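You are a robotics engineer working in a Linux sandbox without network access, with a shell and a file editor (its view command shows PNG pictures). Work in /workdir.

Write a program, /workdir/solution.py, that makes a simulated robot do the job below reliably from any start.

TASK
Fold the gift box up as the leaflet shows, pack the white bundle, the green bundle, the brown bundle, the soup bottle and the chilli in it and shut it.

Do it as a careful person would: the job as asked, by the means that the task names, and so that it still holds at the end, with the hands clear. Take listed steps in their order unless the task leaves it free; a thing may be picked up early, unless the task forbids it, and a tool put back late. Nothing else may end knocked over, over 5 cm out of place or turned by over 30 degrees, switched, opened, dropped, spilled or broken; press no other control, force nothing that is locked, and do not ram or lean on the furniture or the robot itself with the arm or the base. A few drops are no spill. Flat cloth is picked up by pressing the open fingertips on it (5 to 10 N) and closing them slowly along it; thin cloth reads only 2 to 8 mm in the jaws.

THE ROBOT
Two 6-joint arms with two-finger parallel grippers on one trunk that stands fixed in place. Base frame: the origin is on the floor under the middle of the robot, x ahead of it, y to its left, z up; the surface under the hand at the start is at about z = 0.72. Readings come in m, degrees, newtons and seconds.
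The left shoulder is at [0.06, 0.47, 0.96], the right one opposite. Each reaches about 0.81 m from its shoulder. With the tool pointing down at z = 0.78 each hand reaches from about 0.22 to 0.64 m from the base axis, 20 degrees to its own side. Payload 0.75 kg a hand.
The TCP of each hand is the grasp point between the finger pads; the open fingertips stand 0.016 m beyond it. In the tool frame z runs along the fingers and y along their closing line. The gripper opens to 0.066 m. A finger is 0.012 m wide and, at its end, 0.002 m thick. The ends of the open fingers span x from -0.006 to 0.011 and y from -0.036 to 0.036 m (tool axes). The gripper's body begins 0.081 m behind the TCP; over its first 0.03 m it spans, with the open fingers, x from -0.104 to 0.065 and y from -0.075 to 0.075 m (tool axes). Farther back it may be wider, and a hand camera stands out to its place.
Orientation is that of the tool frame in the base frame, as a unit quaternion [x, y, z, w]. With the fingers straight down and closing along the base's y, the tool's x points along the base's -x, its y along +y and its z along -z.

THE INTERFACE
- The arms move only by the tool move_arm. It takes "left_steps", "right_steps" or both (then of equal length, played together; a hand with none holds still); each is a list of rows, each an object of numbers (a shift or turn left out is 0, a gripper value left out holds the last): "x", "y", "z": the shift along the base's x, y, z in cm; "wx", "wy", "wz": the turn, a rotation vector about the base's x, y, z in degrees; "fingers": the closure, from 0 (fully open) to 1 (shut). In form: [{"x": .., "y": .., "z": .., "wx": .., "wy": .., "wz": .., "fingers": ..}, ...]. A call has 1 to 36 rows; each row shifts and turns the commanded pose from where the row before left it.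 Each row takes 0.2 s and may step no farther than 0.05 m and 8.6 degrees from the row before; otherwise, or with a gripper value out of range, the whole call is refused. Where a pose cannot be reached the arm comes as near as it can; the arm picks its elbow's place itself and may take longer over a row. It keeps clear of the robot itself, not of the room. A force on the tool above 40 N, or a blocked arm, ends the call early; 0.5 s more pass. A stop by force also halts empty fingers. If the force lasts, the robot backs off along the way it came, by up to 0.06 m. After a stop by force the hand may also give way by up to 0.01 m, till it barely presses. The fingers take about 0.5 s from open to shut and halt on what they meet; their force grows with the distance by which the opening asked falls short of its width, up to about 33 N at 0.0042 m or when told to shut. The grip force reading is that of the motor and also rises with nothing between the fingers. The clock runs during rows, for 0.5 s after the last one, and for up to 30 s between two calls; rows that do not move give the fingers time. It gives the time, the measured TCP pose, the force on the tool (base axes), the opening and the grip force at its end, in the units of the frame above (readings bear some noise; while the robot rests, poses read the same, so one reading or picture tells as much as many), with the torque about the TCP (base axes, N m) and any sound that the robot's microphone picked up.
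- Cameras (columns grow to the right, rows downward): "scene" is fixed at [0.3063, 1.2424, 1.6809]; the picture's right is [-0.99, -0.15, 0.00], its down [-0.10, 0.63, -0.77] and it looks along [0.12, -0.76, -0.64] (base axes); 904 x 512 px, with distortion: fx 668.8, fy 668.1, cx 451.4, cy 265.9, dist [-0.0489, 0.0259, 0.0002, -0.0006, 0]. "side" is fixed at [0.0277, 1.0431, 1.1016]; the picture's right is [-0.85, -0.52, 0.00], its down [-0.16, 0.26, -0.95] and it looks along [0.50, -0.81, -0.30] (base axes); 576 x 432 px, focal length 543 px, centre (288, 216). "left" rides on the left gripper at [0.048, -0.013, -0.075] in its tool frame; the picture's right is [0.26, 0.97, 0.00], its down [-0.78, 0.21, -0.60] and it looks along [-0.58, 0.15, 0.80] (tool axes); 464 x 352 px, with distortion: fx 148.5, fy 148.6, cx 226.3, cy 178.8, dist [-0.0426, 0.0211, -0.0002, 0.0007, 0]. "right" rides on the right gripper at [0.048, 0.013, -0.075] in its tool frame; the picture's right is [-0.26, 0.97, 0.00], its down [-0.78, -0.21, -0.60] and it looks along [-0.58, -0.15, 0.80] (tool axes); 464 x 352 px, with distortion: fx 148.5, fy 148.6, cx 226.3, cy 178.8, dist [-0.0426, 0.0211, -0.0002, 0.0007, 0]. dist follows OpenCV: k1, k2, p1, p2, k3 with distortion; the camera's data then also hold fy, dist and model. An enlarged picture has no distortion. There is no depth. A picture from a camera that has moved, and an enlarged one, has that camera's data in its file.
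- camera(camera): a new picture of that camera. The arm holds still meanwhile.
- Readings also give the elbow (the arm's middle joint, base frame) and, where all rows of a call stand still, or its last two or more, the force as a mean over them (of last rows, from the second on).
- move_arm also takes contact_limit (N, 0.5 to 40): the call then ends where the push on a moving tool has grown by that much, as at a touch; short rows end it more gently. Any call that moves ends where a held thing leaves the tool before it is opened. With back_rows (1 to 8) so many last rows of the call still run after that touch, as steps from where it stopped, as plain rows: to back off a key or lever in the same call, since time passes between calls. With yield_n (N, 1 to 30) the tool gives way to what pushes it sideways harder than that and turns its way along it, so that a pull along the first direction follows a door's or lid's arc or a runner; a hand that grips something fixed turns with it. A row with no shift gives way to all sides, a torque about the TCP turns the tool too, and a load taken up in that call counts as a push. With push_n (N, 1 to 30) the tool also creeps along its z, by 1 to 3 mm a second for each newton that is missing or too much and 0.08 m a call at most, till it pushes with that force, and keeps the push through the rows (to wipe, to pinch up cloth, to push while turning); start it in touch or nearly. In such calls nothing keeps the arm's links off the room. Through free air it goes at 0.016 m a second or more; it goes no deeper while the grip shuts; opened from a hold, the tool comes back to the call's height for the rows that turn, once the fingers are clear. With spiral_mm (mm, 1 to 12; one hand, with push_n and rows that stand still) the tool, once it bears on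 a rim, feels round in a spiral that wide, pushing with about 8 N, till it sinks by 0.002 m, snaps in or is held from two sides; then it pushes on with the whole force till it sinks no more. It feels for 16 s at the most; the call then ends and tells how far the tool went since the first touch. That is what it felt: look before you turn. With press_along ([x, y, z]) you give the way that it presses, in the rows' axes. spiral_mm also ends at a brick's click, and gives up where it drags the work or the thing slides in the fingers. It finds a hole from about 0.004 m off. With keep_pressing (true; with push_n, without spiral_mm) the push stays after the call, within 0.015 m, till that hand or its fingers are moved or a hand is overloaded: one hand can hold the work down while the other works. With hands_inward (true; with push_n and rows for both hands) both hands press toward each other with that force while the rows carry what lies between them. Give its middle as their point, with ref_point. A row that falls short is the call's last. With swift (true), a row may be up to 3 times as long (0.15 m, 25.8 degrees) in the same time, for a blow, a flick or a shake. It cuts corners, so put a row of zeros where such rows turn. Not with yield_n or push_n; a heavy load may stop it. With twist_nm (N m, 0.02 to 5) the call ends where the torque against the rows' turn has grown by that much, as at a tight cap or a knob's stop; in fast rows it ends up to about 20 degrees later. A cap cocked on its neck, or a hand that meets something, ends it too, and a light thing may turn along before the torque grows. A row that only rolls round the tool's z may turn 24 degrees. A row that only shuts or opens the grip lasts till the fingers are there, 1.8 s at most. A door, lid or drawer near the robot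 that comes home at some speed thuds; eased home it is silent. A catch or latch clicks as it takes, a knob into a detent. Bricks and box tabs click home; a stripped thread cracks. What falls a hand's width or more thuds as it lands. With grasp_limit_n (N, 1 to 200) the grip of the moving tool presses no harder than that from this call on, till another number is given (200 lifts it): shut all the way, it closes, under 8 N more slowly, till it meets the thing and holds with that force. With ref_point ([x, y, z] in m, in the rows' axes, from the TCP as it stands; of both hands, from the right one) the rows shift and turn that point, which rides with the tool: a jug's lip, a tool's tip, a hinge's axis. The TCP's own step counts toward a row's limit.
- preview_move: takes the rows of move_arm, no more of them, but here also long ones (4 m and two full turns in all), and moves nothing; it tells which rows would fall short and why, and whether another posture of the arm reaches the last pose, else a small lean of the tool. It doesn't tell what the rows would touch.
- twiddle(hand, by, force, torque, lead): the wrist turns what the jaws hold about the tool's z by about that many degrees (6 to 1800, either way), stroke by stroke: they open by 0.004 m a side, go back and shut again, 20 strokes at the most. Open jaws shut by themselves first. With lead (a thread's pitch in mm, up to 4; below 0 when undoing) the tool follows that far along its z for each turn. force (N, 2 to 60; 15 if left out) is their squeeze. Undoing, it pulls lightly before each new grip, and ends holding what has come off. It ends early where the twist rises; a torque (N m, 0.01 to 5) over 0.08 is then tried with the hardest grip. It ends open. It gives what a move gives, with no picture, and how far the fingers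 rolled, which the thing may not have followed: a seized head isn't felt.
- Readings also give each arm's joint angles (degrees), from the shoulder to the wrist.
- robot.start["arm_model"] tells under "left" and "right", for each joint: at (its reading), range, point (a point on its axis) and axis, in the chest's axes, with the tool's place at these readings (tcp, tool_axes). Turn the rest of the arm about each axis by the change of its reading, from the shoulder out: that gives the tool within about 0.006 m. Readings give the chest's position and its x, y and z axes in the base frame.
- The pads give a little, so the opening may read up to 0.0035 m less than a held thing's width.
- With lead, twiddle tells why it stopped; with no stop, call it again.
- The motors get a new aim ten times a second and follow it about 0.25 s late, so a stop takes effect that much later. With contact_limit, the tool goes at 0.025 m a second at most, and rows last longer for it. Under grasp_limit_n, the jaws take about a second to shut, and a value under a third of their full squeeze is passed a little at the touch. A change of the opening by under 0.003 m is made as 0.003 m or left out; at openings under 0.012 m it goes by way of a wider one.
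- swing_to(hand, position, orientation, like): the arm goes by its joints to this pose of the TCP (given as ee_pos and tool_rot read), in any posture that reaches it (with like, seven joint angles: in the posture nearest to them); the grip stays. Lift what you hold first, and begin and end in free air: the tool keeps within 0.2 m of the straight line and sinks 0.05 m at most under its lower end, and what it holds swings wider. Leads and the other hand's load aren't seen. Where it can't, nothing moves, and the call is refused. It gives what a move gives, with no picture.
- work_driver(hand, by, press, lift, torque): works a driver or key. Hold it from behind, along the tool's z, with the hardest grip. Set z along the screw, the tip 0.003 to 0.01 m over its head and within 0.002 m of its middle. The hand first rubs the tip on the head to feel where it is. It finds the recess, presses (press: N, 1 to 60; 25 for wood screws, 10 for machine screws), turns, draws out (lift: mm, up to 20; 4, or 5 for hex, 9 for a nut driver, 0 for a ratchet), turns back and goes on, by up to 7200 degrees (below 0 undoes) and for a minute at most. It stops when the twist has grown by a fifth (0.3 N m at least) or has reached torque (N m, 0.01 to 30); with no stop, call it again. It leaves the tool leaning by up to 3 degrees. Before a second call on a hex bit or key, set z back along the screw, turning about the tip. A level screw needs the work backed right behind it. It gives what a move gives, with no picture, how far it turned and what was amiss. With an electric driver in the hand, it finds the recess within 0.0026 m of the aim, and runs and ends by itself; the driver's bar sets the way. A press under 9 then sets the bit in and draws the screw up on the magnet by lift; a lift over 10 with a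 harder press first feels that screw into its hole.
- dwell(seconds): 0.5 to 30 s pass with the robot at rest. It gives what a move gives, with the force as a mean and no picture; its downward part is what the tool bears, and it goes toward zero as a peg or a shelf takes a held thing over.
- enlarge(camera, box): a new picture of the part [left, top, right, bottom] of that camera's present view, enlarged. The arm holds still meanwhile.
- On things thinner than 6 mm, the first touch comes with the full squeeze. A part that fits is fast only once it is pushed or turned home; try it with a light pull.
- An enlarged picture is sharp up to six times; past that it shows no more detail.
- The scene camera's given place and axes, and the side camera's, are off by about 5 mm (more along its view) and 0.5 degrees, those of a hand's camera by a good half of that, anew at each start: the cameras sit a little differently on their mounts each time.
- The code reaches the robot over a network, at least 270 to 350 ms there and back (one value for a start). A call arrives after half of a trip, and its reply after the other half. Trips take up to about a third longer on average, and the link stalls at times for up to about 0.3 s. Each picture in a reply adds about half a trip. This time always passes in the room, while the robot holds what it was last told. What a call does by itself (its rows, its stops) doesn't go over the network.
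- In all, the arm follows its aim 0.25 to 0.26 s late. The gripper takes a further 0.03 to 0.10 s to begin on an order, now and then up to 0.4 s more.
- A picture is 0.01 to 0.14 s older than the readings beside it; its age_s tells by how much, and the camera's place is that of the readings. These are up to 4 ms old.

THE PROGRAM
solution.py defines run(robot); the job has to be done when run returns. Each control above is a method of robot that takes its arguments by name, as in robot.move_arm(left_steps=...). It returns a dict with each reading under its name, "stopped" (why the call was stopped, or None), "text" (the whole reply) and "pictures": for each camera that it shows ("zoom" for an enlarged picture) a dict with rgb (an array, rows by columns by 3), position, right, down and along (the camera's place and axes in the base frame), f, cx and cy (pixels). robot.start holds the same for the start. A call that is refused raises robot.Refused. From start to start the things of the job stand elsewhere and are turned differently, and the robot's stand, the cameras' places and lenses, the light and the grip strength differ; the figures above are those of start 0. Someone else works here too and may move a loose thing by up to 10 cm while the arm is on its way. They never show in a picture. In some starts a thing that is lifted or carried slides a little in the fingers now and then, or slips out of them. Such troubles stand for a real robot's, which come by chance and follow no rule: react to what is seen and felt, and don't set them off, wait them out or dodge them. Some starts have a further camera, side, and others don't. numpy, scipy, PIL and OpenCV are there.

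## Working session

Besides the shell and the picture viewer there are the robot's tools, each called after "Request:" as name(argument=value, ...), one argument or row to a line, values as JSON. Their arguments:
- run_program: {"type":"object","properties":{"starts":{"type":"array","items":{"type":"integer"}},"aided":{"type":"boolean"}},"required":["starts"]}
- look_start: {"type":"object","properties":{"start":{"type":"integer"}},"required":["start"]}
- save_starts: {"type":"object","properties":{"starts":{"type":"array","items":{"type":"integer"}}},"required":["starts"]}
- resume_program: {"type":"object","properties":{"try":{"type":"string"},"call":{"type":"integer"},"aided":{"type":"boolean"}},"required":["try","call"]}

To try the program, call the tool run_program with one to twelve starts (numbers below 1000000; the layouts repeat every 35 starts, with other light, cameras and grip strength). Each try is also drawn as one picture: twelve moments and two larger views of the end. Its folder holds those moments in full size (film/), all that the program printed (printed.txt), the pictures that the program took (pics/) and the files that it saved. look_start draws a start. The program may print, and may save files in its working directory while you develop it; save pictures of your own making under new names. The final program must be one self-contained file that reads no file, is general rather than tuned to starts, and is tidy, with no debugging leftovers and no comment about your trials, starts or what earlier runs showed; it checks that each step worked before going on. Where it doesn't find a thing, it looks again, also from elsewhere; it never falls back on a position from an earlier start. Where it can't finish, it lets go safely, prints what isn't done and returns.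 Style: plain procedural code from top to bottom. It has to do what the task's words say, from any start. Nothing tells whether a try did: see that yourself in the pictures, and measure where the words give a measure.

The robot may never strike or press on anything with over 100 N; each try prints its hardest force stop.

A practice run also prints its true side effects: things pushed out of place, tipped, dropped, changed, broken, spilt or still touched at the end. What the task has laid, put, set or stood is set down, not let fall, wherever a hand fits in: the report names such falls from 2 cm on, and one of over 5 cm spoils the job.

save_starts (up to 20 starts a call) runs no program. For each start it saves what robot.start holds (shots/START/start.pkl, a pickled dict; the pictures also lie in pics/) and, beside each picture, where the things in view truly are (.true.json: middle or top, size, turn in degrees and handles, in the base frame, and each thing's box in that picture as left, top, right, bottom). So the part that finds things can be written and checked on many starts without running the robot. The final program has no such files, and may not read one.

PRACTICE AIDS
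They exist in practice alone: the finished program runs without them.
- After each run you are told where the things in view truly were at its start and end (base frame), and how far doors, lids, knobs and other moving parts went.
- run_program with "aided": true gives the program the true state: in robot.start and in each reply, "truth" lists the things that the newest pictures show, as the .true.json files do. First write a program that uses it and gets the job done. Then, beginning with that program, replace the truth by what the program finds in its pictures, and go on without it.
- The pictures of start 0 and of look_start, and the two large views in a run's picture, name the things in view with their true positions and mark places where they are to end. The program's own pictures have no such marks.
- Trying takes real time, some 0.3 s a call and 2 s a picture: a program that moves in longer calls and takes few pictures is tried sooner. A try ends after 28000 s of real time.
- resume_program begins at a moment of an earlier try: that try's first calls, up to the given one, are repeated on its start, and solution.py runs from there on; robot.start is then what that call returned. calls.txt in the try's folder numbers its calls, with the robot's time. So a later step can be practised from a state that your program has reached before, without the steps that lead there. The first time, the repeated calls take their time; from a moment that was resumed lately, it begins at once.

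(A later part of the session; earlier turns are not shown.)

```bash
cd /workdir/src && cat c_find.py d_carry.py
```

```text
# --------------------------------------------------------------------------------------- the things

def strip(first, last, inner, outer):
    """Points (as complex numbers) from first to last along a thing and from inner to outer on both sides."""
    along = first + (last - first) * (np.arange(61) + 0.5) / 61
    across = inner + (outer - inner) * (np.arange(61) * 0.382 % 1)
    return np.r_[along + 1j * across, along - 1j * across]


def arc(first, last, inner, outer):
    """Points between two angles and two radii."""
    return (inner + (outer - inner) * (np.arange(122) * 0.382 % 1)) * 1j ** (np.linspace(first, last, 122) / 90)


def bundle(band, noodles, edge, v):
    looks = [(band, strip(-20, 20, 0, 12), 0.5), (band, strip(-20, 20, 12, 20), -1),
             (band, strip(20, 35, 0, 12), -0.5), (band, strip(-35, -20, 0, 12), -0.5),
             (noodles, strip(20, 85, 0, 12), 0.45), (noodles, strip(-85, -20, 0, 12), 0.45),
             (edge, strip(-85, 85, 0, 12), 0), (edge, strip(-85, 85, 12, 17), -1)]
    return dict(size=(170, 24), height=16, slot=(0, v), looks=looks)


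# Each thing, in the order of packing: its length and width, the height at which it is seen, its place
# in the box, and its looks: a tone, points on it, and the least share of that tone (if below 0, the most).
THINGS = {
    "white bundle": bundle("red", "pale", "cream", -42),
    "green bundle": bundle("dark green", "green", "green", -13),
    "brown bundle": bundle("blue", "brown", "brown", 16),
    "soup bottle": dict(size=(94, 32), height=22, slot=(28, 51), looks=[
        ("red", strip(30, 47, 0, 9), 0.2), ("red", strip(30, 47, 9, 18), -0.3), ("red", strip(52, 62, 0, 9), -0.3),
        ("dark", strip(16, 28, 0, 15), 0.25), ("dark", strip(-45, 16, 12, 16), 0.3),
        ("dark", strip(-47, -41, 0, 15), 0.15), ("dark", strip(-45, 28, 17, 22), -1),
        ("pale", strip(-40, 14, 0, 12), 0.55)]),
    "chilli": dict(size=(36, 36), height=26, slot=(-53, 51), looks=[
        ("red line", arc(0, 360, 15.5, 18.5), 0.6), ("pink", arc(0, 360, 15.5, 18.5), 0.3),
        ("pale", arc(0, 360, 9, 15), 0.7), ("red", arc(0, 360, 7, 14), -0.2), ("red line", arc(0, 360, 21, 26), -0.5),
        *[("red line", arc(first, first + 105, 15.5, 19), 0.2) for first in range(0, 360, 45)]]),
}
SURVEY_STANDS = [(480, -300, 210, -90, 0, -30), (520, -180, 210, -45, 21, -21), (360, -120, 210, -90, 0, -30),
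                 (480, -480, 210, 0, 30, 0), (440, 0, 210, -90, 0, -30), (520, -300, 210, 45, 11, 11),
                 (380, -300, 190, 0, 25, 0), (520, -480, 210, 45, 21, 21), (440, -60, 170, 45, 0, 0)]
# What the open fingers leave of the right camera's picture, in focal lengths; the left one is its mirror.
PAST_THE_FINGERS = np.array([(-1.7, -1.3), (1.7, -1.3), (1.7, -0.37), (0.3, -0.35), (0.3, -0.2), (0.95, 1.2),
                             (-0.48, 1.2), (-0.27, -0.16), (-0.38, -0.2), (-0.92, 0.22), (-1.7, 0.39)])


def tones(view):
    """How much each pixel has of each tone, from 0 to 1."""
    def ramp(value, none, full):
        return np.clip((value - none) / (full - none), 0, 1).astype(np.float32)

    logs = np.log(cv2.GaussianBlur(view["rgb"].astype(np.float32), (0, 0), 0.5) + 10)
    table = cover(state["box"], logs.shape[:2], lambda points: project(view, points)) < 0.5
    table[len(table) // 2:] = False
    r, g, b = np.moveaxis(logs - np.percentile(logs[table], 70, axis=0), 2, 0)
    red, green, pale = ramp(r - g, 0.35, 0.75), ramp(np.minimum(g - r, g - b), 0.06, 0.16), ramp(b, -0.85, -0.5)
    line = ramp(cv2.morphologyEx(r - g, cv2.MORPH_TOPHAT, np.ones((15, 15))), 0.03, 0.15)
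    corners = PAST_THE_FINGERS * [HANDS[view["hand"]], 1] * view["focus"] + view["centre"]
    return {"red": red, "red line": np.maximum(red, line), "pink": ramp(r - g, 0.1, 0.45),
            "green": green, "dark green": green * ramp(r - b, 0.25, 0.05), "blue": ramp(b - g, 0.12, 0.35),
            "brown": ramp(r - b, 0.12, 0.3) * ramp(r - g, 0, 0.1) * ramp(b, -0.5, -0.8), "dark": ramp(r, -0.4, -1),
            "pale": pale, "cream": pale * ramp(r - b + 0.3 * r, -0.2, 0.2),
            "clear": cv2.fillPoly(np.zeros(r.shape, np.float32), [corners.astype(np.int32)], 1)}


def match_thing(view, name, lifted=0):
    """The pose (x, y, yaw) at which the thing's looks match the view best, and each look's margin."""
    thing, low, step = THINGS[name], (190, -680), 1.5
    long, wide = thing["size"]
    grid = table_grid(low, (800, 400), step, thing["height"] + lifted)
    pixels = project(view, grid)
    flat = {tone: sample(image, pixels) for tone, image in tones(view).items()}
    flat["clear"] *= length(grid - view["place"]) < 1.8 * (view["place"][2] - grid[..., 2])

    def share_of(image, points, poses):
        spots = poses[:, :1] + 1j * poses[:, 1:2] + points * 1j ** (poses[:, 2:] / 90)
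        return sample(image * flat["clear"], (np.stack([spots.real, spots.imag], -1) - low) / step + 0.5).mean(1)

    def margins(poses, every=1):
        for tone, points, bound in thing["looks"]:
            share = share_of(flat[tone], points[::every], poses) / (share_of(1, points[::every], poses) + 0.01)
            yield (share if bound >= 0 else -share) - bound

    def in_sight(poses, every=1):
        return 2 * (share_of(1, strip(-long / 2, long / 2, 0, wide / 2)[::every], poses) - 0.85)

    def best_of(poses, every=1):
        scores = sum(margin + 4 * np.minimum(margin, 0) for margin in margins(poses, every))
        return poses[[(scores + in_sight(poses, every)).argmax()]]

    tone, points, _ = thing["looks"][0]
    blobs = cv2.GaussianBlur(flat[tone] * flat["clear"], (0, 0), 9)[::3, ::3]
    seeds = grid[::3, ::3].reshape(-1, 3)[np.argsort(cv2.GaussianBlur(blobs, (0, 0), 8) - blobs, axis=None)[:800]]
    pose = best_of(np.concatenate([seeds * [1, 1, 0] - points.mean().real * rz(yaw)[:, 0] + yaw * UP
                                   for yaw in range(0, 360, 10 if long > wide else 360)]), 7)
    for reach in (4, 3, 2, 2, 1, 1, 0.5):
        pose = best_of(pose + np.array(list(itertools.product((0, -reach, reach), repeat=3))) * [1, 1, long > wide])
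    return pose[0], np.concatenate([*margins(pose), in_sight(pose)])


def survey(names, first=0):
    """Find the things from high up, looking from further places while one of them is in doubt."""
    best = dict.fromkeys(names, -np.inf)
    for stand in np.roll(SURVEY_STANDS, -first, 0):
        doubtful = [name for name in names if best[name] < 0.1]
        if doubtful:
            swing("right", over(stand[:3], pointing(*stand[3:]), OPEN))
            view = take_view("right")
        for name in doubtful:
            pose, margins = match_thing(view, name)
            if margins.min() > best[name]:
                best[name], state["things"][name] = margins.min(), pose
    for name in names:
        require(best[name] > -0.12, f"the {name} can't be found")


GRASP_HEIGHT = 9
CARRY_HEIGHT = 85
LOOK_HEIGHT = 110


def tool_for(heading, pitch, roll=0):
    """The tool across a thing that lies along heading, tipped along it by pitch and aside by roll."""
    return rz(heading) @ rx(roll) @ DOWN @ ry(pitch)


def lookout(spot, R):
    """The aim from which the hand's camera has a good view of a spot on the table."""
    return over(np.r_[spot[:2] + 0.45 * LOOK_HEIGHT * R[:2, 2] / R[2, 2], LOOK_HEIGHT], R, OPEN)


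def strain(hand, spot, R):
    """How awkward it is to bring the tip down at a spot on the table; infinite if it can't be done."""
    points = np.array([(*spot, GRASP_HEIGHT), (*spot, LOOK_HEIGHT), lookout(spot, R)["p"]])
    angles = [solve(hand, point, R) for point in points]
    x, y, z = (HULL @ R.T + points[0]).T
    meets_robot = ((x < 195) & (z < 150)).any()
    if meets_robot or z.min() < 26 or any(q is None or q[4] < 15 or abs(q[5]) > 160 for q in angles):
        return np.inf
    if np.ptp(angles, axis=0)[3] > 70:
        return np.inf
    low = angles[0]
    near_leaflet = np.maximum(0, np.minimum(x - 560 - 0.4 * z, y + 100)).max()
    return near_leaflet / 3 + 4 * max(0, low[1] - 62) + max(0, 25 - low[4]) + abs(low[5]) / 30


def grasps(hand, name):
    """The ways (heading, pitch, roll) in which the hand can take the thing, the easiest first."""
    x, y, yaw = state["things"][name]
    long, wide = THINGS[name]["size"]
    headings = (yaw, yaw + 180) if long > wide else range(0, 360, 30)
    rolls = (0, -8, 8, -16, 16) if long > wide else (0,)
    ways = itertools.product(headings, (0, -10, 10, -20, 20, -30, -38, -43), rolls)
    costs = {way: strain(hand, (x, y), tool_for(*way)) + abs(way[1]) + 3 * abs(way[2]) for way in ways}
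    return sorted((way for way in costs if costs[way] < np.inf), key=costs.get)


def spine(name, pose):
    """Points along the middle of a thing that lies at (x, y, yaw)."""
    long, wide = THINGS[name]["size"]
    return np.array(pose[:2]) + np.outer(np.linspace(-0.5, 0.5, 9), rz(pose[2])[:2, 0]) * (long - wide)


def in_the_way(name, pose, margin=0):
    """Whether the thing lies where the blank or a low hand passes during the folding."""
    x, y = spine(name, pose).T
    return ((x < 590 + margin) & (y > -250 - margin) | (abs(x - 445) < 50 + margin) & (y > -375 - margin)).any()


def free_places(hand, name):
    """Places with room for the thing: out of the way for the right hand, in its reach for the left."""
    if hand == "right":
        places = itertools.product(range(-550, -250, 15), range(310, 550, 15), (0, 90, 45, -45))
    else:
        places = itertools.product(range(-90, 0, 15), range(300, 470, 20), (0, -45, -90, 45))
    others = [spine(other, pose) for other, pose in state["things"].items() if other != name]
    others = np.concatenate(others + [rims(state["box"])[0][::3, :2]])
    for y, x, yaw in places:
        points = spine(name, (x, y, yaw))
        if hand == "right" and in_the_way(name, (x, y, yaw), 10) or points[:, 0].min() < 280:
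            continue
        if length(points[:, None] - others).min() > 58:
            yield x, y, yaw


def slot(name):
    """The thing's place in the box. The round jar is set down with the fingers closing along u."""
    axes, origin = box_frame()
    long, wide = THINGS[name]["size"]
    x, y, _ = origin + axes @ [*THINGS[name]["slot"], 0]
    return x, y, state["box"]["yaw"] + (0 if long > wide else 90)


def level_route(start, end, pitch):
    """Aims that carry a thing level from one pose (x, y, heading) to another."""
    return [over((x, y, CARRY_HEIGHT), tool_for(heading, pitch)) for x, y, heading in np.linspace(start, end, 4)]


def plan_carry(hand, name, places):
    """A grasp of the thing and the first of the places (x, y, heading) it can be set down at, or None."""
    x, y, _ = state["things"][name]
    places = list(places)
    for heading, pitch, roll in grasps(hand, name)[:12]:
        q = solve(hand, np.array([x, y, CARRY_HEIGHT]), tool_for(heading, pitch, roll))
        for *spot, yaw in places:
            turn = (yaw - heading + 90) % 180 - 90
            for goal in (heading + turn, heading + turn - np.copysign(180, turn)):
                if strain(hand, spot, tool_for(goal, pitch)) < 25:
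                    route = level_route((x, y, heading), (*spot, goal), pitch)[2 if roll else 1:]
                    if straight_path(hand, q, np.zeros(6), 0, route, 40, 10):
                        return (heading, pitch, roll), (*spot, goal), route
    return None


def look_at_thing(hand, name, R):
    """Measure the thing from just above it. Tells whether it lies about where it was thought to.

    Glare may spoil its looks, so each search that leads back to the same place makes a poor match count for more.
    """
    make_room(hand)
    swing(hand, lookout(state["things"][name], R))
    pose, margins = match_thing(take_view(hand), name)
    moved = length(pose[:2] - state["things"][name][:2]) > 15
    if margins.min() < (0 if moved else -0.1 * (1 + state["searches"])):
        rise(hand, 150)
        make_room("right")
        survey([name], state["searches"])
        state["searches"] += 1
        return False
    state["things"][name], state["searches"] = pose, 0
    return not moved


def drag_nearer(name):
    """Hook the shut fingers over a thing that lies too far off to be taken, and pull it toward a shoulder."""
    ways = {hand: np.r_[state["things"][name][:2] - shoulder(hand)[:2], 0] for hand in HANDS}
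    hand = min(HANDS, key=lambda hand: length(ways[hand]))
    out = ways[hand] / length(ways[hand])
    heading, pitch = np.degrees(np.arctan2(out[1], out[0])), -np.interp(length(ways[hand]), [510, 680], [0, 44])
    R = tool_for(heading, pitch)
    if look_at_thing(hand, name, R):
        points = [np.r_[state["things"][name][:2], 8] + past * out for past in range(25, 0, -2)]
        beyond = next((point for point in points if solve(hand, point + 2 * out, R) is not None), points[-1])
        move(hand, over(beyond + 60 * UP, R, 0), over(beyond + 30 * UP, R))
        work(hand, over(beyond, R, push=-UP), step=4)
        work(hand, over(beyond - 90 * out, tool_for(heading, 0.6 * pitch), push=-UP - out), step=8)
        press(hand, 0)
        rise(hand, LOOK_HEIGHT)
        state["things"][name] -= 80 * out


def take(hand, name, R, gap):
    """Close the fingers on the thing and lift it. Tells whether it is in the hand."""
    x, y, _ = state["things"][name]
    wide = THINGS[name]["size"][1]
    height = max(GRASP_HEIGHT, 2 + (wide / 2 + gap) * abs(R[2, 1]))
    swing(hand, over((x, y, LOOK_HEIGHT), R, wide + 2 * gap))
    move(hand, over((x, y, 42), R))
    move(hand, over((x, y, height), R), step=10)
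    grip(hand, 0, 12)
    if abs(opening(hand) - wide) > 7:
        grip(hand, opening(hand) + 2 * gap)
        rise(hand, LOOK_HEIGHT)
        return False
    rise(hand, CARRY_HEIGHT)
    return opening(hand) > 10


def set_down(hand, place, pitch, floor):
    x, y, heading = place
    R = tool_for(heading, pitch)
    move(hand, over((x, y, CARRY_HEIGHT), R), over((x, y, 45), R))
    if opening(hand) > 10:
        move(hand, over((x, y, floor + GRASP_HEIGHT), R), step=10)
        grip(hand, opening(hand) + 7)
    rise(hand, LOOK_HEIGHT)


def make_room(hand):
    """Rest the other arm, so that this one has the middle of the table."""
    other = "left" if hand == "right" else "right"
    if abs(tip_pose(other, state[other]["goal"])[0][1]) < 280:
        rest(other)


def is_packed(name, slack):
    x, y, yaw = state["things"][name]
    long, wide = THINGS[name]["size"]
    u, v = (in_box_frame(np.array([x, y, 0]))[:2] - THINGS[name]["slot"]) / slack
    askew = abs((yaw - state["box"]["yaw"] + 90) % 180 - 90)
    return abs(u) < 6 and -14 < v < 7 and (long == wide or askew < 7 * slack)


def aim_into_box(name, heading):
    """Look at the box and at how the thing sits in the fingers. Gives the hand's place (x, y, heading)."""
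    view = see_box("right", (5, 3))
    x, y, yaw = slot(name)
    pose, margins = match_thing(view, name, CARRY_HEIGHT - GRASP_HEIGHT)
    slid, aside, _ = (pose - tip_pose("right", view["joints"])[0]) @ rz(heading)
    if margins[0] > 0 and abs(aside) < 8 and 5 < abs(slid) < THINGS[name]["size"][0] / 2:
        x, y = (x, y) - slid * rz(heading)[:2, 0]
    return x, y, heading + (yaw - heading + 90) % 180 - 90


def bring(name, pack):
    """Put the thing into the box, or else out of the way within easy reach of the right hand."""
    for tries in range(12):
        if pack and tries and is_packed(name, 1 + tries / 12):
            return
        hand, plan = "right", plan_carry("right", name, [slot(name)]) if pack else None
        into_box = plan is not None
        for helper in ("right", "left"):
            if plan is None:
                hand, plan = helper, plan_carry(helper, name, free_places(helper, name))
        if plan is None:
            drag_nearer(name)
            continue
        (heading, pitch, roll), place, route = plan
        yaw = state["things"][name][2]
        if not look_at_thing(hand, name, tool_for(heading, pitch, roll)):
            continue
        x, y, new_yaw = state["things"][name]
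        turned = (new_yaw - yaw + 90) % 180 - 90
        R = tool_for(heading + turned, pitch, roll)
        cramped = pack and np.abs(in_box_frame(np.array([x, y, 0]))).max() < 85
        if abs(turned) > 8 or strain(hand, (x, y), R) == np.inf or not take(hand, name, R, 5 if cramped else 10):
            continue
        try:
            move(hand, *route, turn=8)
            if into_box:
                place = aim_into_box(name, place[2])
            set_down(hand, place, pitch, 2 * HALF_CARD if into_box else 0)
        except Trouble:
            rise(hand, CARRY_HEIGHT)
            swing(hand, over((x, y, CARRY_HEIGHT), R))
            set_down(hand, (x, y, heading + turned), pitch, 0)
            raise
        state["things"][name] = np.array(slot(name) if into_box else place, float)
        arrived = look_at_thing(hand, name, tool_for(place[2], pitch))
        if into_box:
            see_box(hand)
        if arrived and not pack and hand == "right":
            return
    raise Trouble(f"the {name} can't be brought to its place")


def clear_table():
    """Move the things away from where the box is folded, the nearest to the right arm first."""
    for _ in range(4):
        make_room("right")
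        survey(THINGS)
        distance = {name: length(pose[:2] - shoulder("right")[:2]) for name, pose in state["things"].items()}
        names = [name for name, pose in state["things"].items() if in_the_way(name, pose) or distance[name] > 575]
        for name in sorted(names, key=distance.get):
            bring(name, pack=False)
        if not names:
            return rest("right")
    raise Trouble("the table can't be cleared")
```

```bash
cd /workdir/src && cat e_fold.py
```

```text
# ------------------------------------------------------------------------------------------ folding

# Where the box lies for each part of the work, so that both arms reach what they have to:
# x, y, yaw and how far the yaw may be off.
SIDES_STATION = (398, 85, 5, 2.5)
PRYING_STATION = (405, 145, 5, 9)
FRONT_STATION = (385, -25, 0, 2)
LID_STATION = (395, -62, 0, 2.5)


def hold(hand, spot, R, width, force=20):
    """Press the fingertips on flat card."""
    hover(hand, (*spot, 120), R, OPEN)
    move(hand, at((*spot, 70), R, width), at((*spot, 15), R))
    work(hand, at((*spot, 3), R), step=3)
    press(hand, force)
    require(finger(hand)[2] < 16, f"the {hand} hand did not get down to the card")


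def drag(hand, poses, pull):
    """Pull the box through these poses (x, y, yaw) under the pressing fingertips, and let go."""
    point, R = finger(hand), tip_pose(hand, joints(hand))[1]
    for pose in poses + poses[-1:]:
        state["box"].update(zip(POSE, pose))
        start, end = tip_pose(hand, joints(hand))[0], at(point, R)["p"]
        push = pull * (end - start) / max(4, length(end - start)) - 14 * UP
        work(hand, over(start, R, push=push), over(end, R, push=push), step=12)
    press(hand, 0)
    rise(hand, 120)


def slide(station):
    """Drag the box to a station by its floor, and turn it by its lid while the other hand pins the floor."""
    x, y, yaw, tolerance = state["station"] = station
    pin = np.array([0, -25, 0])
    for slack in np.linspace(1, 1.5, 10):
        left, right = (box_frame()[0].T @ pointing(90, 0, lean) for lean in (20, -np.interp(y, [50, 145], [20, 42])))
        hover("left", (0, 25, 120), left, OPEN)
        (axes, origin), turn = box_frame(), yaw - state["box"]["yaw"]
        way = np.array([x, y, 0]) + rz(yaw) @ pin - origin - axes @ pin
        if length(way) < 5 * slack and abs(turn) < tolerance * slack:
            return
        if length(way) > 12 or abs(turn) < tolerance * slack:
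            hold("left", (0, 25), left, 0, 14)
            drag("left", [(*(origin + way)[:2], state["box"]["yaw"])], 3.5)
            continue
        spot = np.clip(2.5 * state["box"]["yaw"], -80, 80), 265
        swing("left", at((*spot, 120), pointing(-90)))
        hold("right", pin[:2], right, 0, 7)
        hold("left", spot, pointing(-90), 0, 14)
        axes, origin = box_frame()
        drag("left", [(*(origin + axes @ pin - rz(angle) @ pin)[:2], angle)
                      for angle in state["box"]["yaw"] + turn * np.array([0.6, 1.2])], 5)
        rise("right", 120)
        rest("right")
    raise Trouble("the box can't be slid into place")


def crease(name, along):
    """A point of a panel's crease on the table, the way out from it and the panel's depth."""
    panel = PANELS[name]
    out = np.cross(UP, panel["axis"])
    hinge = panel["hinge"] + np.abs(panel["axis"]) * along
    return hinge, out, ((panel["outline"] - hinge[:2]) @ out[:2]).max()


def pry(hand, name, along, heading):
    """Lift a flat panel's edge: one finger stands on the crease, the other rocks the edge up.

    First the hand leans outward till the inner finger slips, which shows that the outer one is on the table.
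    """
    if state["box"].get(name, 0) > 8:
        return
    hinge, out, depth = crease(name, along)
    inner = -np.sign(pointing(heading)[:, 1] @ out) / 2
    width, point = depth + 11, hinge - 6.5 * out

    def leaning(angle):
        return pointing(heading, *(angle * out[:2]))

    for lean, force in ((3, 12), (2.5, 12), (1.5, 11), (3.5, 12), (0.5, 12), (3, 14), (2, 10), (4.5, 12)):
        R, y = leaning(lean), inner * width
        hover(hand, point + 100 * UP, R, width, y)
        move(hand, at(point + 25 * UP, R, y=y))
        move(hand, at(point + 10 * UP, R, y=y), step=8)
        work(hand, at(point + 3 * UP, R, y=y), step=2)
        press(hand, 20, y)
        grip(hand, 0, force)
        gripped, pivot = opening(hand), finger(hand, inner * opening(hand))
        while opening(hand) > max(gripped - 1.5, depth - 2) and lean < 8:
            lean += 0.5
            work(hand, at(pivot, leaning(lean), y=inner * gripped, push=-21 * UP))
        y = inner * opening(hand)
        pivot = finger(hand, y)
        if -9 < opening(hand) - depth < 9:
            work(hand, *[at(pivot, leaning(a), y=y, push=-21 * UP) for a in (*np.arange(lean, -1.2, -0.4), -36)], turn=3)
            if opening(hand) > depth - 12:
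                R = leaning(-36)
                move(hand, at(pivot, R, width, y, push=-10 * UP), at(pivot + 8 * UP, R, y=y),
                     at(pivot + 80 * UP, leaning(-15), y=y))
                state["box"][name] = 16
                return
        press(hand, 0)
        rise(hand, 100)
        rest("right")
        slide(state["station"])
    raise Trouble(f"the {name} panel can't be lifted off the table")


def push_over(hand, name, along, R, end, force=0, seconds=0):
    """Hook a finger under a pried panel, push it over to the angle end, press it there and let go."""
    hinge, out, depth = crease(name, along)
    y = OPEN / 2 * np.sign(R[:, 1] @ out)
    start = state["box"][name]

    def ray(angle):
        return out * np.cos(np.radians(angle)) + UP * np.sin(np.radians(angle))

    def behind(angle):
        reach, below = np.interp(angle, [60, 100], [depth, depth - 9]), np.interp(angle, [60, 100], [16, 0])
        point = hinge + reach * ray(angle) + (HALF_CARD - below) * UP - HALF_CARD * ray(angle + 90)
        return np.maximum(point, [-np.inf, -np.inf, 3])

    outside = hinge + out * (depth * ray(start) @ out + 8)
    move(hand, at(outside + 80 * UP, R, OPEN, y))
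    move(hand, at(outside + max(5, behind(start)[2]) * UP, R, y=y), step=15)
    work(hand, *[at(behind(angle), R, y=y, push=2.5 * ray(max(angle, 60) + 90))
                 for angle in np.linspace(start, end, 12)], step=6)
    if force:
        work(hand, at(behind(end + 8), R, y=y, push=(2.5 + 0.1 * force) * ray(end + 90) - 0.9 * force * UP))
    if seconds:
        wait(seconds)
    clear = behind(0.5 * end) + 5 * out
    move(hand, *[at(point, R, y=y) for point in (behind(110), behind(90), clear, clear + 60 * UP)], step=12)


def fold_up(name, along, R, wanted, overfolds):
    """Overfold a pried panel with the left hand until it stays at the wanted angle or beyond."""
    hinge, out, _ = crease(name, along)
    above = hinge - 25 * out + 130 * UP
    hover("left", above, R, OPEN)
    for overfold in overfolds:
        if state["box"][name] < wanted:
            push_over("left", name, along, R, *overfold)
            state["box"][name] = wanted + 5
            state["box"].update({ear: -40 for ear, panel in PANELS.items() if panel["parent"] == name})
            hover("left", above, R, OPEN)
    require(state["box"][name] > wanted - 4, f"the {name} does not stay up")


def twist_ear(hand, name, heading):
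    """Take an ear of a standing side by its faces and turn it in, well past the right angle."""
    hinge = PANELS[name]["hinge"]
    s, t = np.sign(hinge[:2])

    def on_ear(angle, height=36):
        turn = rz(s * t * angle)
        return hinge + turn @ [0, t * 36, height], turn @ pointing(heading)

    for _ in range(3):
        if state["box"][name] > 60:
            return
        hover(hand, *on_ear(-12, 110), OPEN)
        move(hand, at(*on_ear(-12, 80)), at(*on_ear(-12)), step=15)
        grip(hand, 0, 25)
        held = 0.7 < opening(hand) < 8
        if held:
            work(hand, *[at(*on_ear(angle)) for angle in np.linspace(-12, 160, 25)], turn=8)
            held = opening(hand) > 0.7
            work(hand, *[at(*on_ear(angle)) for angle in np.linspace(160, 88, 10)], turn=8)
        grip(hand, 30)
        rise(hand, 110)
        if held:
            state["box"][name] = 83
    require(state["box"][name] > 60, f"the {name} can't be turned in")


def measure_arms():
    slide(SIDES_STATION)
    rest("left")
    calibrate(NEAR_STANDS)


def pry_sides():
    slide(PRYING_STATION)
    pry("left", "far side", 45, -90)
    pry("left", "near side", 0, -90)


def raise_sides_and_back_ears():
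    slide(SIDES_STATION)
    rest("left")
    hold("right", (15, -70), pointing(-90, 0, -30), 20)
    for end, along in (("near", 20), ("far", 40)):
        if state["box"].get(end + " back ear", 0) < 60:
            fold_up(end + " side", along, pointing(90, 0, 10), 89, [(140, 20, 15), (142, 21, 30), (144, 21, 30)])
    twist_ear("left", "far back ear", -90)
    twist_ear("left", "near back ear", 90)
    rise("right", 110)
    rest("right")


def turn_front_ears_in():
    slide(FRONT_STATION)
    hold("left", (0, 25), pointing(90, 0, 20), 40)
    twist_ear("right", "far front ear", 90)
    twist_ear("right", "near front ear", -90)
    rise("left", 130)


FRONT_U = 60  # where along the front wall the right hand works
WALL_TOP = 57


def front_ray(angle):
    return rx(-angle) @ [0, -1, 0]


def lift_front_wall():
    """Get the shut fingers under the front wall and push it upright."""
    R, foot = pointing(0, 0, -42), np.array([FRONT_U, -81.5, HALF_CARD])
    hover("right", (FRONT_U, -150, 110), pointing(60, 0, -15), OPEN)
    move("right", at((FRONT_U, -207, 90), R, 0))
    move("right", at((FRONT_U, -207, 60), R), at((FRONT_U, -207, 5), R), step=15)
    move("right", at((FRONT_U, -188, 4), R), step=5)
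    work("right", *[at(foot + np.interp(a, [0, 60], [104, 90]) * front_ray(a), R, push=1.5 * front_ray(max(a, 45) + 90))
                    for a in np.linspace(5, 88, 16)], step=10)
    state["box"].update(front=50, top=20, inner=20)


def roll_inner_wall():
    """Open the fingers to push the inner wall over the ears and down, then pinch both walls at the foot.

    The tabs scrape over the floor, so the hand lifts a little and rocks till the pinch gets them through.
    """
    def lowered(z):
        share, width = np.interp(z, [20, 55], [0, 1]), np.interp(z, [30, 55], [41, 50])
        return at((FRONT_U, -43, z), pointing(0, 6 - 6 * share, -25 * share), width, width / 2, push=-4 * UP)

    def pinched(z, width, force=0):
        return at((FRONT_U, -84, z), pointing(0, 6), width, -width / 2, push=-force * UP)

    R, top = pointing(0, 0, -25), np.array([FRONT_U, -81.5, 54.7])
    work("right", at(top + 35 * front_ray(95), R, 0, push=1.5 * front_ray(190)),
         *[at(top + 35 * front_ray(a), R, 52, 26, push=a / 60 * front_ray(a + 90)) for a in range(110, 180, 11)],
         lowered(52), step=6)
    work("right", *map(lowered, (42, 30, 20)), step=4)
    for z in range(18, -2, -2):
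        if finger("right")[2] > 12.5:
            work("right", lowered(z))
    work("right", pinched(finger("right")[2] - 4, 31, 1), pinched(3, 31, 4), step=2)
    z = finger("right")[2]
    work("right", pinched(z - 1, 10), step=2)
    grip("right", 0)
    for lift, lean in ((2, 0), (4, 0), (3, -4), (5, 0), (3, -8), (6, 0), (0, -8), (0, 0)):
        if opening("right") > 11:
            work("right", at((FRONT_U, -79, z), pointing(0, 6, lean), push=lift * UP))
            wait(3)
    work("right", at((FRONT_U, -79, z), pointing(0, 6)))
    require(7 < opening("right") < 12, "the inner wall did not fold down")


def hold_wall_top(hand, u, v, R, force):
    """Press the shut fingertips on the narrow top of the front wall."""
    for spot in ((u, v), (u, v - 3), (u, v + 3), (u, v)):
        rise(hand, 110)
        hover(hand, (*spot, 110), R, OPEN)
        move(hand, at((*spot, 85), R, 0), at((*spot, 68), R), step=10)
        work(hand, at((*spot, WALL_TOP - 1), R), at((*spot, WALL_TOP - 3), R, push=-4 * UP), step=3)
        if finger(hand)[2] > WALL_TOP - 4:
            return press(hand, force)
    raise Trouble("the top of the front wall can't be felt")


def lock_front_wall():
    """Press on the top of the double wall and ease the pinch, till the tabs click home."""
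    state["fixed"] = ("front", "top", "inner", "far side", "near side", "far front ear", "near front ear")
    state["box"].update(dict.fromkeys(state["fixed"], 90))
    hold_wall_top("left", -68, -79, pointing(75, -20, 14), 10)
    for force in (20, 24, 28):
        grip("right", 0, 3)
        press("left", force)
        grip("right", 13, 3)
        if state["clicks"] >= 2:
            break
        press("left", 6)
        grip("right", 0)
    rise("left", 110)
    grip("right", 30)
    rise("right", 110)
    if state["clicks"] < 2:
        state["fixed"] = ()
        state["box"].update(front=55, top=50, inner=55)
        raise Trouble("the tabs did not click home")


def fold_front_wall():
    pry("right", "inner", 0, 0)
    hold("left", (0, 25), pointing(90, 0, 28), 40)
    lift_front_wall()
    roll_inner_wall()
    lock_front_wall()


def raise_wings_and_flap():
    """The wings must stand square to pass inside the walls; the flap's spring is to hold the lid shut."""
    rest("right")
    slide(LID_STATION)
    pry("left", "far wing", 240, -90)
    pry("left", "near wing", 240, -90)
    pry("left", "flap", 0, 0)
    rest("left")
    hold("right", (-40, 175), pointing(-90, 0, -30), 0)
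    for name in ("near wing", "far wing"):
        fold_up(name, 250, pointing(90, 0, 10), 88, [(168, 5), (168, 12, 5), (168, 18, 15)])
    fold_up("flap", 60, pointing(0), 49, [(116,), (125,), (135,)])
    rise("right", 130)
    rest("left")


LID_PANELS = ("back", "lid", "flap", "far wing", "near wing")
BEHIND_BACK = 84.3  # v of a fingertip that touches the upright back wall


def on_lid(back, lid, along, above=0):
    """A point of the lid, at these angles of the back wall's and the lid's creases."""
    return np.array([0, 81.5, HALF_CARD]) + rx(back) @ ([0, 53.2, 0] + rx(lid) @ [0, along, above])


def on_flap(back, lid, flap, along, above=0):
    return on_lid(back, lid, 153.1) + rx(back + lid + flap) @ [0, along, above]


def raise_lid():
    """Pull the lid up by its flap, keeping it taut so that the bend goes into the back wall's crease."""
    def by_flap(back, along=22, taut=False):
        lean = max(34 - back, -11)
        pull = taut * rx(back) @ [0, np.interp(back, [0, 60], [3, 7]), 1]
        return at(on_flap(back, 0, 90 - back - lean, along) + [-50, 0, 0], pointing(0, 0, lean), push=pull)

    hold("right", (-50, 12), pointing(0, 0, -20), 0, 22)
    start = state["box"].get("back", 0)
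    swing("left", dict(by_flap(start, 110), width=42))
    move("left", by_flap(start, 80), by_flap(start))
    grip("left", 0, 25)
    for back in np.linspace(start, 74, 4)[1:]:
        work("left", *[by_flap(angle, taut=True) for angle in np.linspace(start, back, 6)], step=15)
        require(0.7 < opening("left") < 8, "the lid's flap is not in the fingers")
        state["loose"], state["box"]["back"], start = LID_PANELS, 0.55 * (back - 20), back
    wait(15)
    work("left", *map(by_flap, np.linspace(74, 32, 8)), step=15)
    grip("left", 55)
    move("left", by_flap(32, 100))
    rest("left")
    rise("right", 130)


def astride(lid, push, v=BEHIND_BACK, z=45):
    """The left hand with one fingertip behind the back wall, at v and z, and the other on the lid."""
    R = pointing(0, 0, 92.7 - 0.9 * lid)
    return at([0, v, z] - OPEN * R[:, 1], R, OPEN, -OPEN / 2, push)


def felt_lid():
    """The lid's angle, from the left finger that bears on it."""
    upper, lower = finger("left", -OPEN / 2), finger("left", OPEN / 2)
    return 89.5 - np.degrees(np.arctan2(upper[2] - WALL_TOP, lower[1] - 2 - upper[1]))


def lower_lid(lid, down, ahead):
    """Rock the left hand till the lid has this angle, pressing harder while it lags. Gives that force."""
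    work("left", astride(lid, (0, -ahead, -down)), turn=3)
    while felt_lid() < lid - 2.5 and down < 13:
        down += 2
        work("left", astride(lid, (0, -ahead, -down)))
    return down


def push_lid_over():
    """Hold the box by its front wall, get under the lid and push it up and half over the box."""
    R, low = pointing(0, 0, -36), pointing(0, 0, 68)
    hold_wall_top("right", 0, -81, R, 18)
    if length(box_frame()[1][:2] - LID_STATION[:2]) > 30:
        drag("right", [(*LID_STATION[:2], state["box"]["yaw"])], 4)
        hold_wall_top("right", 0, -81, R, 18)
    swing("left", at((0, 380, 130), pointing(0, 0, 30), 0))
    move("left", at((0, 350, 50), low), at((0, 250, 50), low))
    work("left", at((0, 229, 86), low), at((0, 179, 141), low, OPEN, -OPEN / 2), astride(27, (0, -1, 0), 165, 42),
         astride(27, (0, -2, 0), 110, 42), astride(27, (0, -3, -1), z=38), step=12)
    require(finger("left", OPEN / 2)[1] < BEHIND_BACK + 12, "the back wall did not come up")
    lower_lid(54, 2, 2)
    require(felt_lid() > 49, "the lid's wings did not go in")
    lower_lid(54, 2, 0)
    press("right", 0)
    move("right", at((0, -85, 66), R), at((0, -160, 90), R))


def tuck_flap():
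    """Lower the lid step by step, while the right hand bends the flap in past the front wall."""
    R, force = pointing(0, 0, -35), 2

    def bending(lid, flap, force):
        point = on_flap(89, lid, flap, np.interp(lid, [70, 80], [28, 19]), -3)
        point[1] += np.clip(finger("left", OPEN / 2)[1] - BEHIND_BACK, -3, 6)
        return at(point, R, push=(0, force, 0))

    def bend(*aims):
        work("right", *aims, step=5)
        return np.clip(force + 0.4 * (in_box_frame(aims[-1]["p"]) - finger("right"))[1], 1, 7)

    lower_lid(62, 2, 0)
    move("right", at((0, -160, 170), R), bending(55, 0, 0))
    force = bend(*[bending(62, flap, force * (flap > 70)) for flap in np.linspace(0, 110, 12)])
    for flap in (110, 119, 128):
        down = lower_lid(62, 2, force / 2)
        for lid in range(62, 81, 3):
            force = bend(bending(min(lid, felt_lid() + 5), flap, force))
            down = lower_lid(lid, down, force / 2)
            if felt_lid() < lid - 3.5:
                break
        else:
            work("right", at((0, -88, 68), R), step=4)
            move("right", at((0, -150, 120), R))
            return
    raise Trouble("the lid's flap does not pass the front wall")


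def lid_is_down():
    """Whether, seen from the front, the lid's red print begins right behind the front wall."""
    swing("right", at((0, -170, 170), pointing(90, 0, 10), OPEN))
    view = take_view("right")
    axes, origin = box_frame()
    band = origin + table_grid((-70, -58), (70, -52), 2, WALL_TOP) @ axes.T
    return sample(tones(view)["red"], project(view, band)).mean() > 0.3


def shut_lid():
    push_lid_over()
    tuck_flap()
    lower_lid(93, 4, 0)
    require(felt_lid() > 88, "the lid does not go down")
    rise("left", 120)
    rest("left")
    wait(10)
    require(lid_is_down(), "the lid does not stay down")
    rest("right")


def let_go():
    """Stop pushing, open the fingers and take the hands away."""
    for hand in HANDS:
        try:
            start_afresh(hand)
            press(hand, 0)
            grip(hand, min(OPEN, opening(hand) + 15))
            rise(hand, 130)
            rest(hand)
        except (Trouble, state["robot"].Refused) as trouble:
            print(f"The {hand} hand could not be taken away: {trouble}.")


def look_around():
    rest("right")
    calibrate(FAR_STANDS)


def pack_things():
    for name in THINGS:
        if name not in state["packed"]:
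            bring(name, pack=True)
            state["packed"].append(name)


# A step that goes wrong is begun again; it leaves out what is done already.
STEPS = [look_around, clear_table, measure_arms, pry_sides, raise_sides_and_back_ears, clear_table,
         turn_front_ears_in, fold_front_wall, raise_wings_and_flap, raise_lid, pack_things, shut_lid]


def begin(robot):
    state.clear()
    state.update(robot=robot, reply=robot.start, clicks=0, rounds=[], searches=0, things={}, packed=[],
                 fixed=(), loose=(), box=dict(zip(POSE, SIDES_STATION)))
    for hand in HANDS:
        state[hand] = dict(errors=np.zeros(16), width=opening(hand))
        start_afresh(hand)


def attempt(step):
    """Tells whether the step worked."""
    try:
        step()
    except (Trouble, state["robot"].Refused) as trouble:
        print(f"Trouble: {trouble}.")
        let_go()
        return False
    return True


def run(robot):
    begin(robot)
    for number, step in enumerate(STEPS):
        if not any(attempt(step) for _ in range(3)):
            print("Not done: " + ", ".join(left.__name__.replace("_", " ") for left in STEPS[number:]))
            return
    print("The box is folded, packed and shut.")
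```

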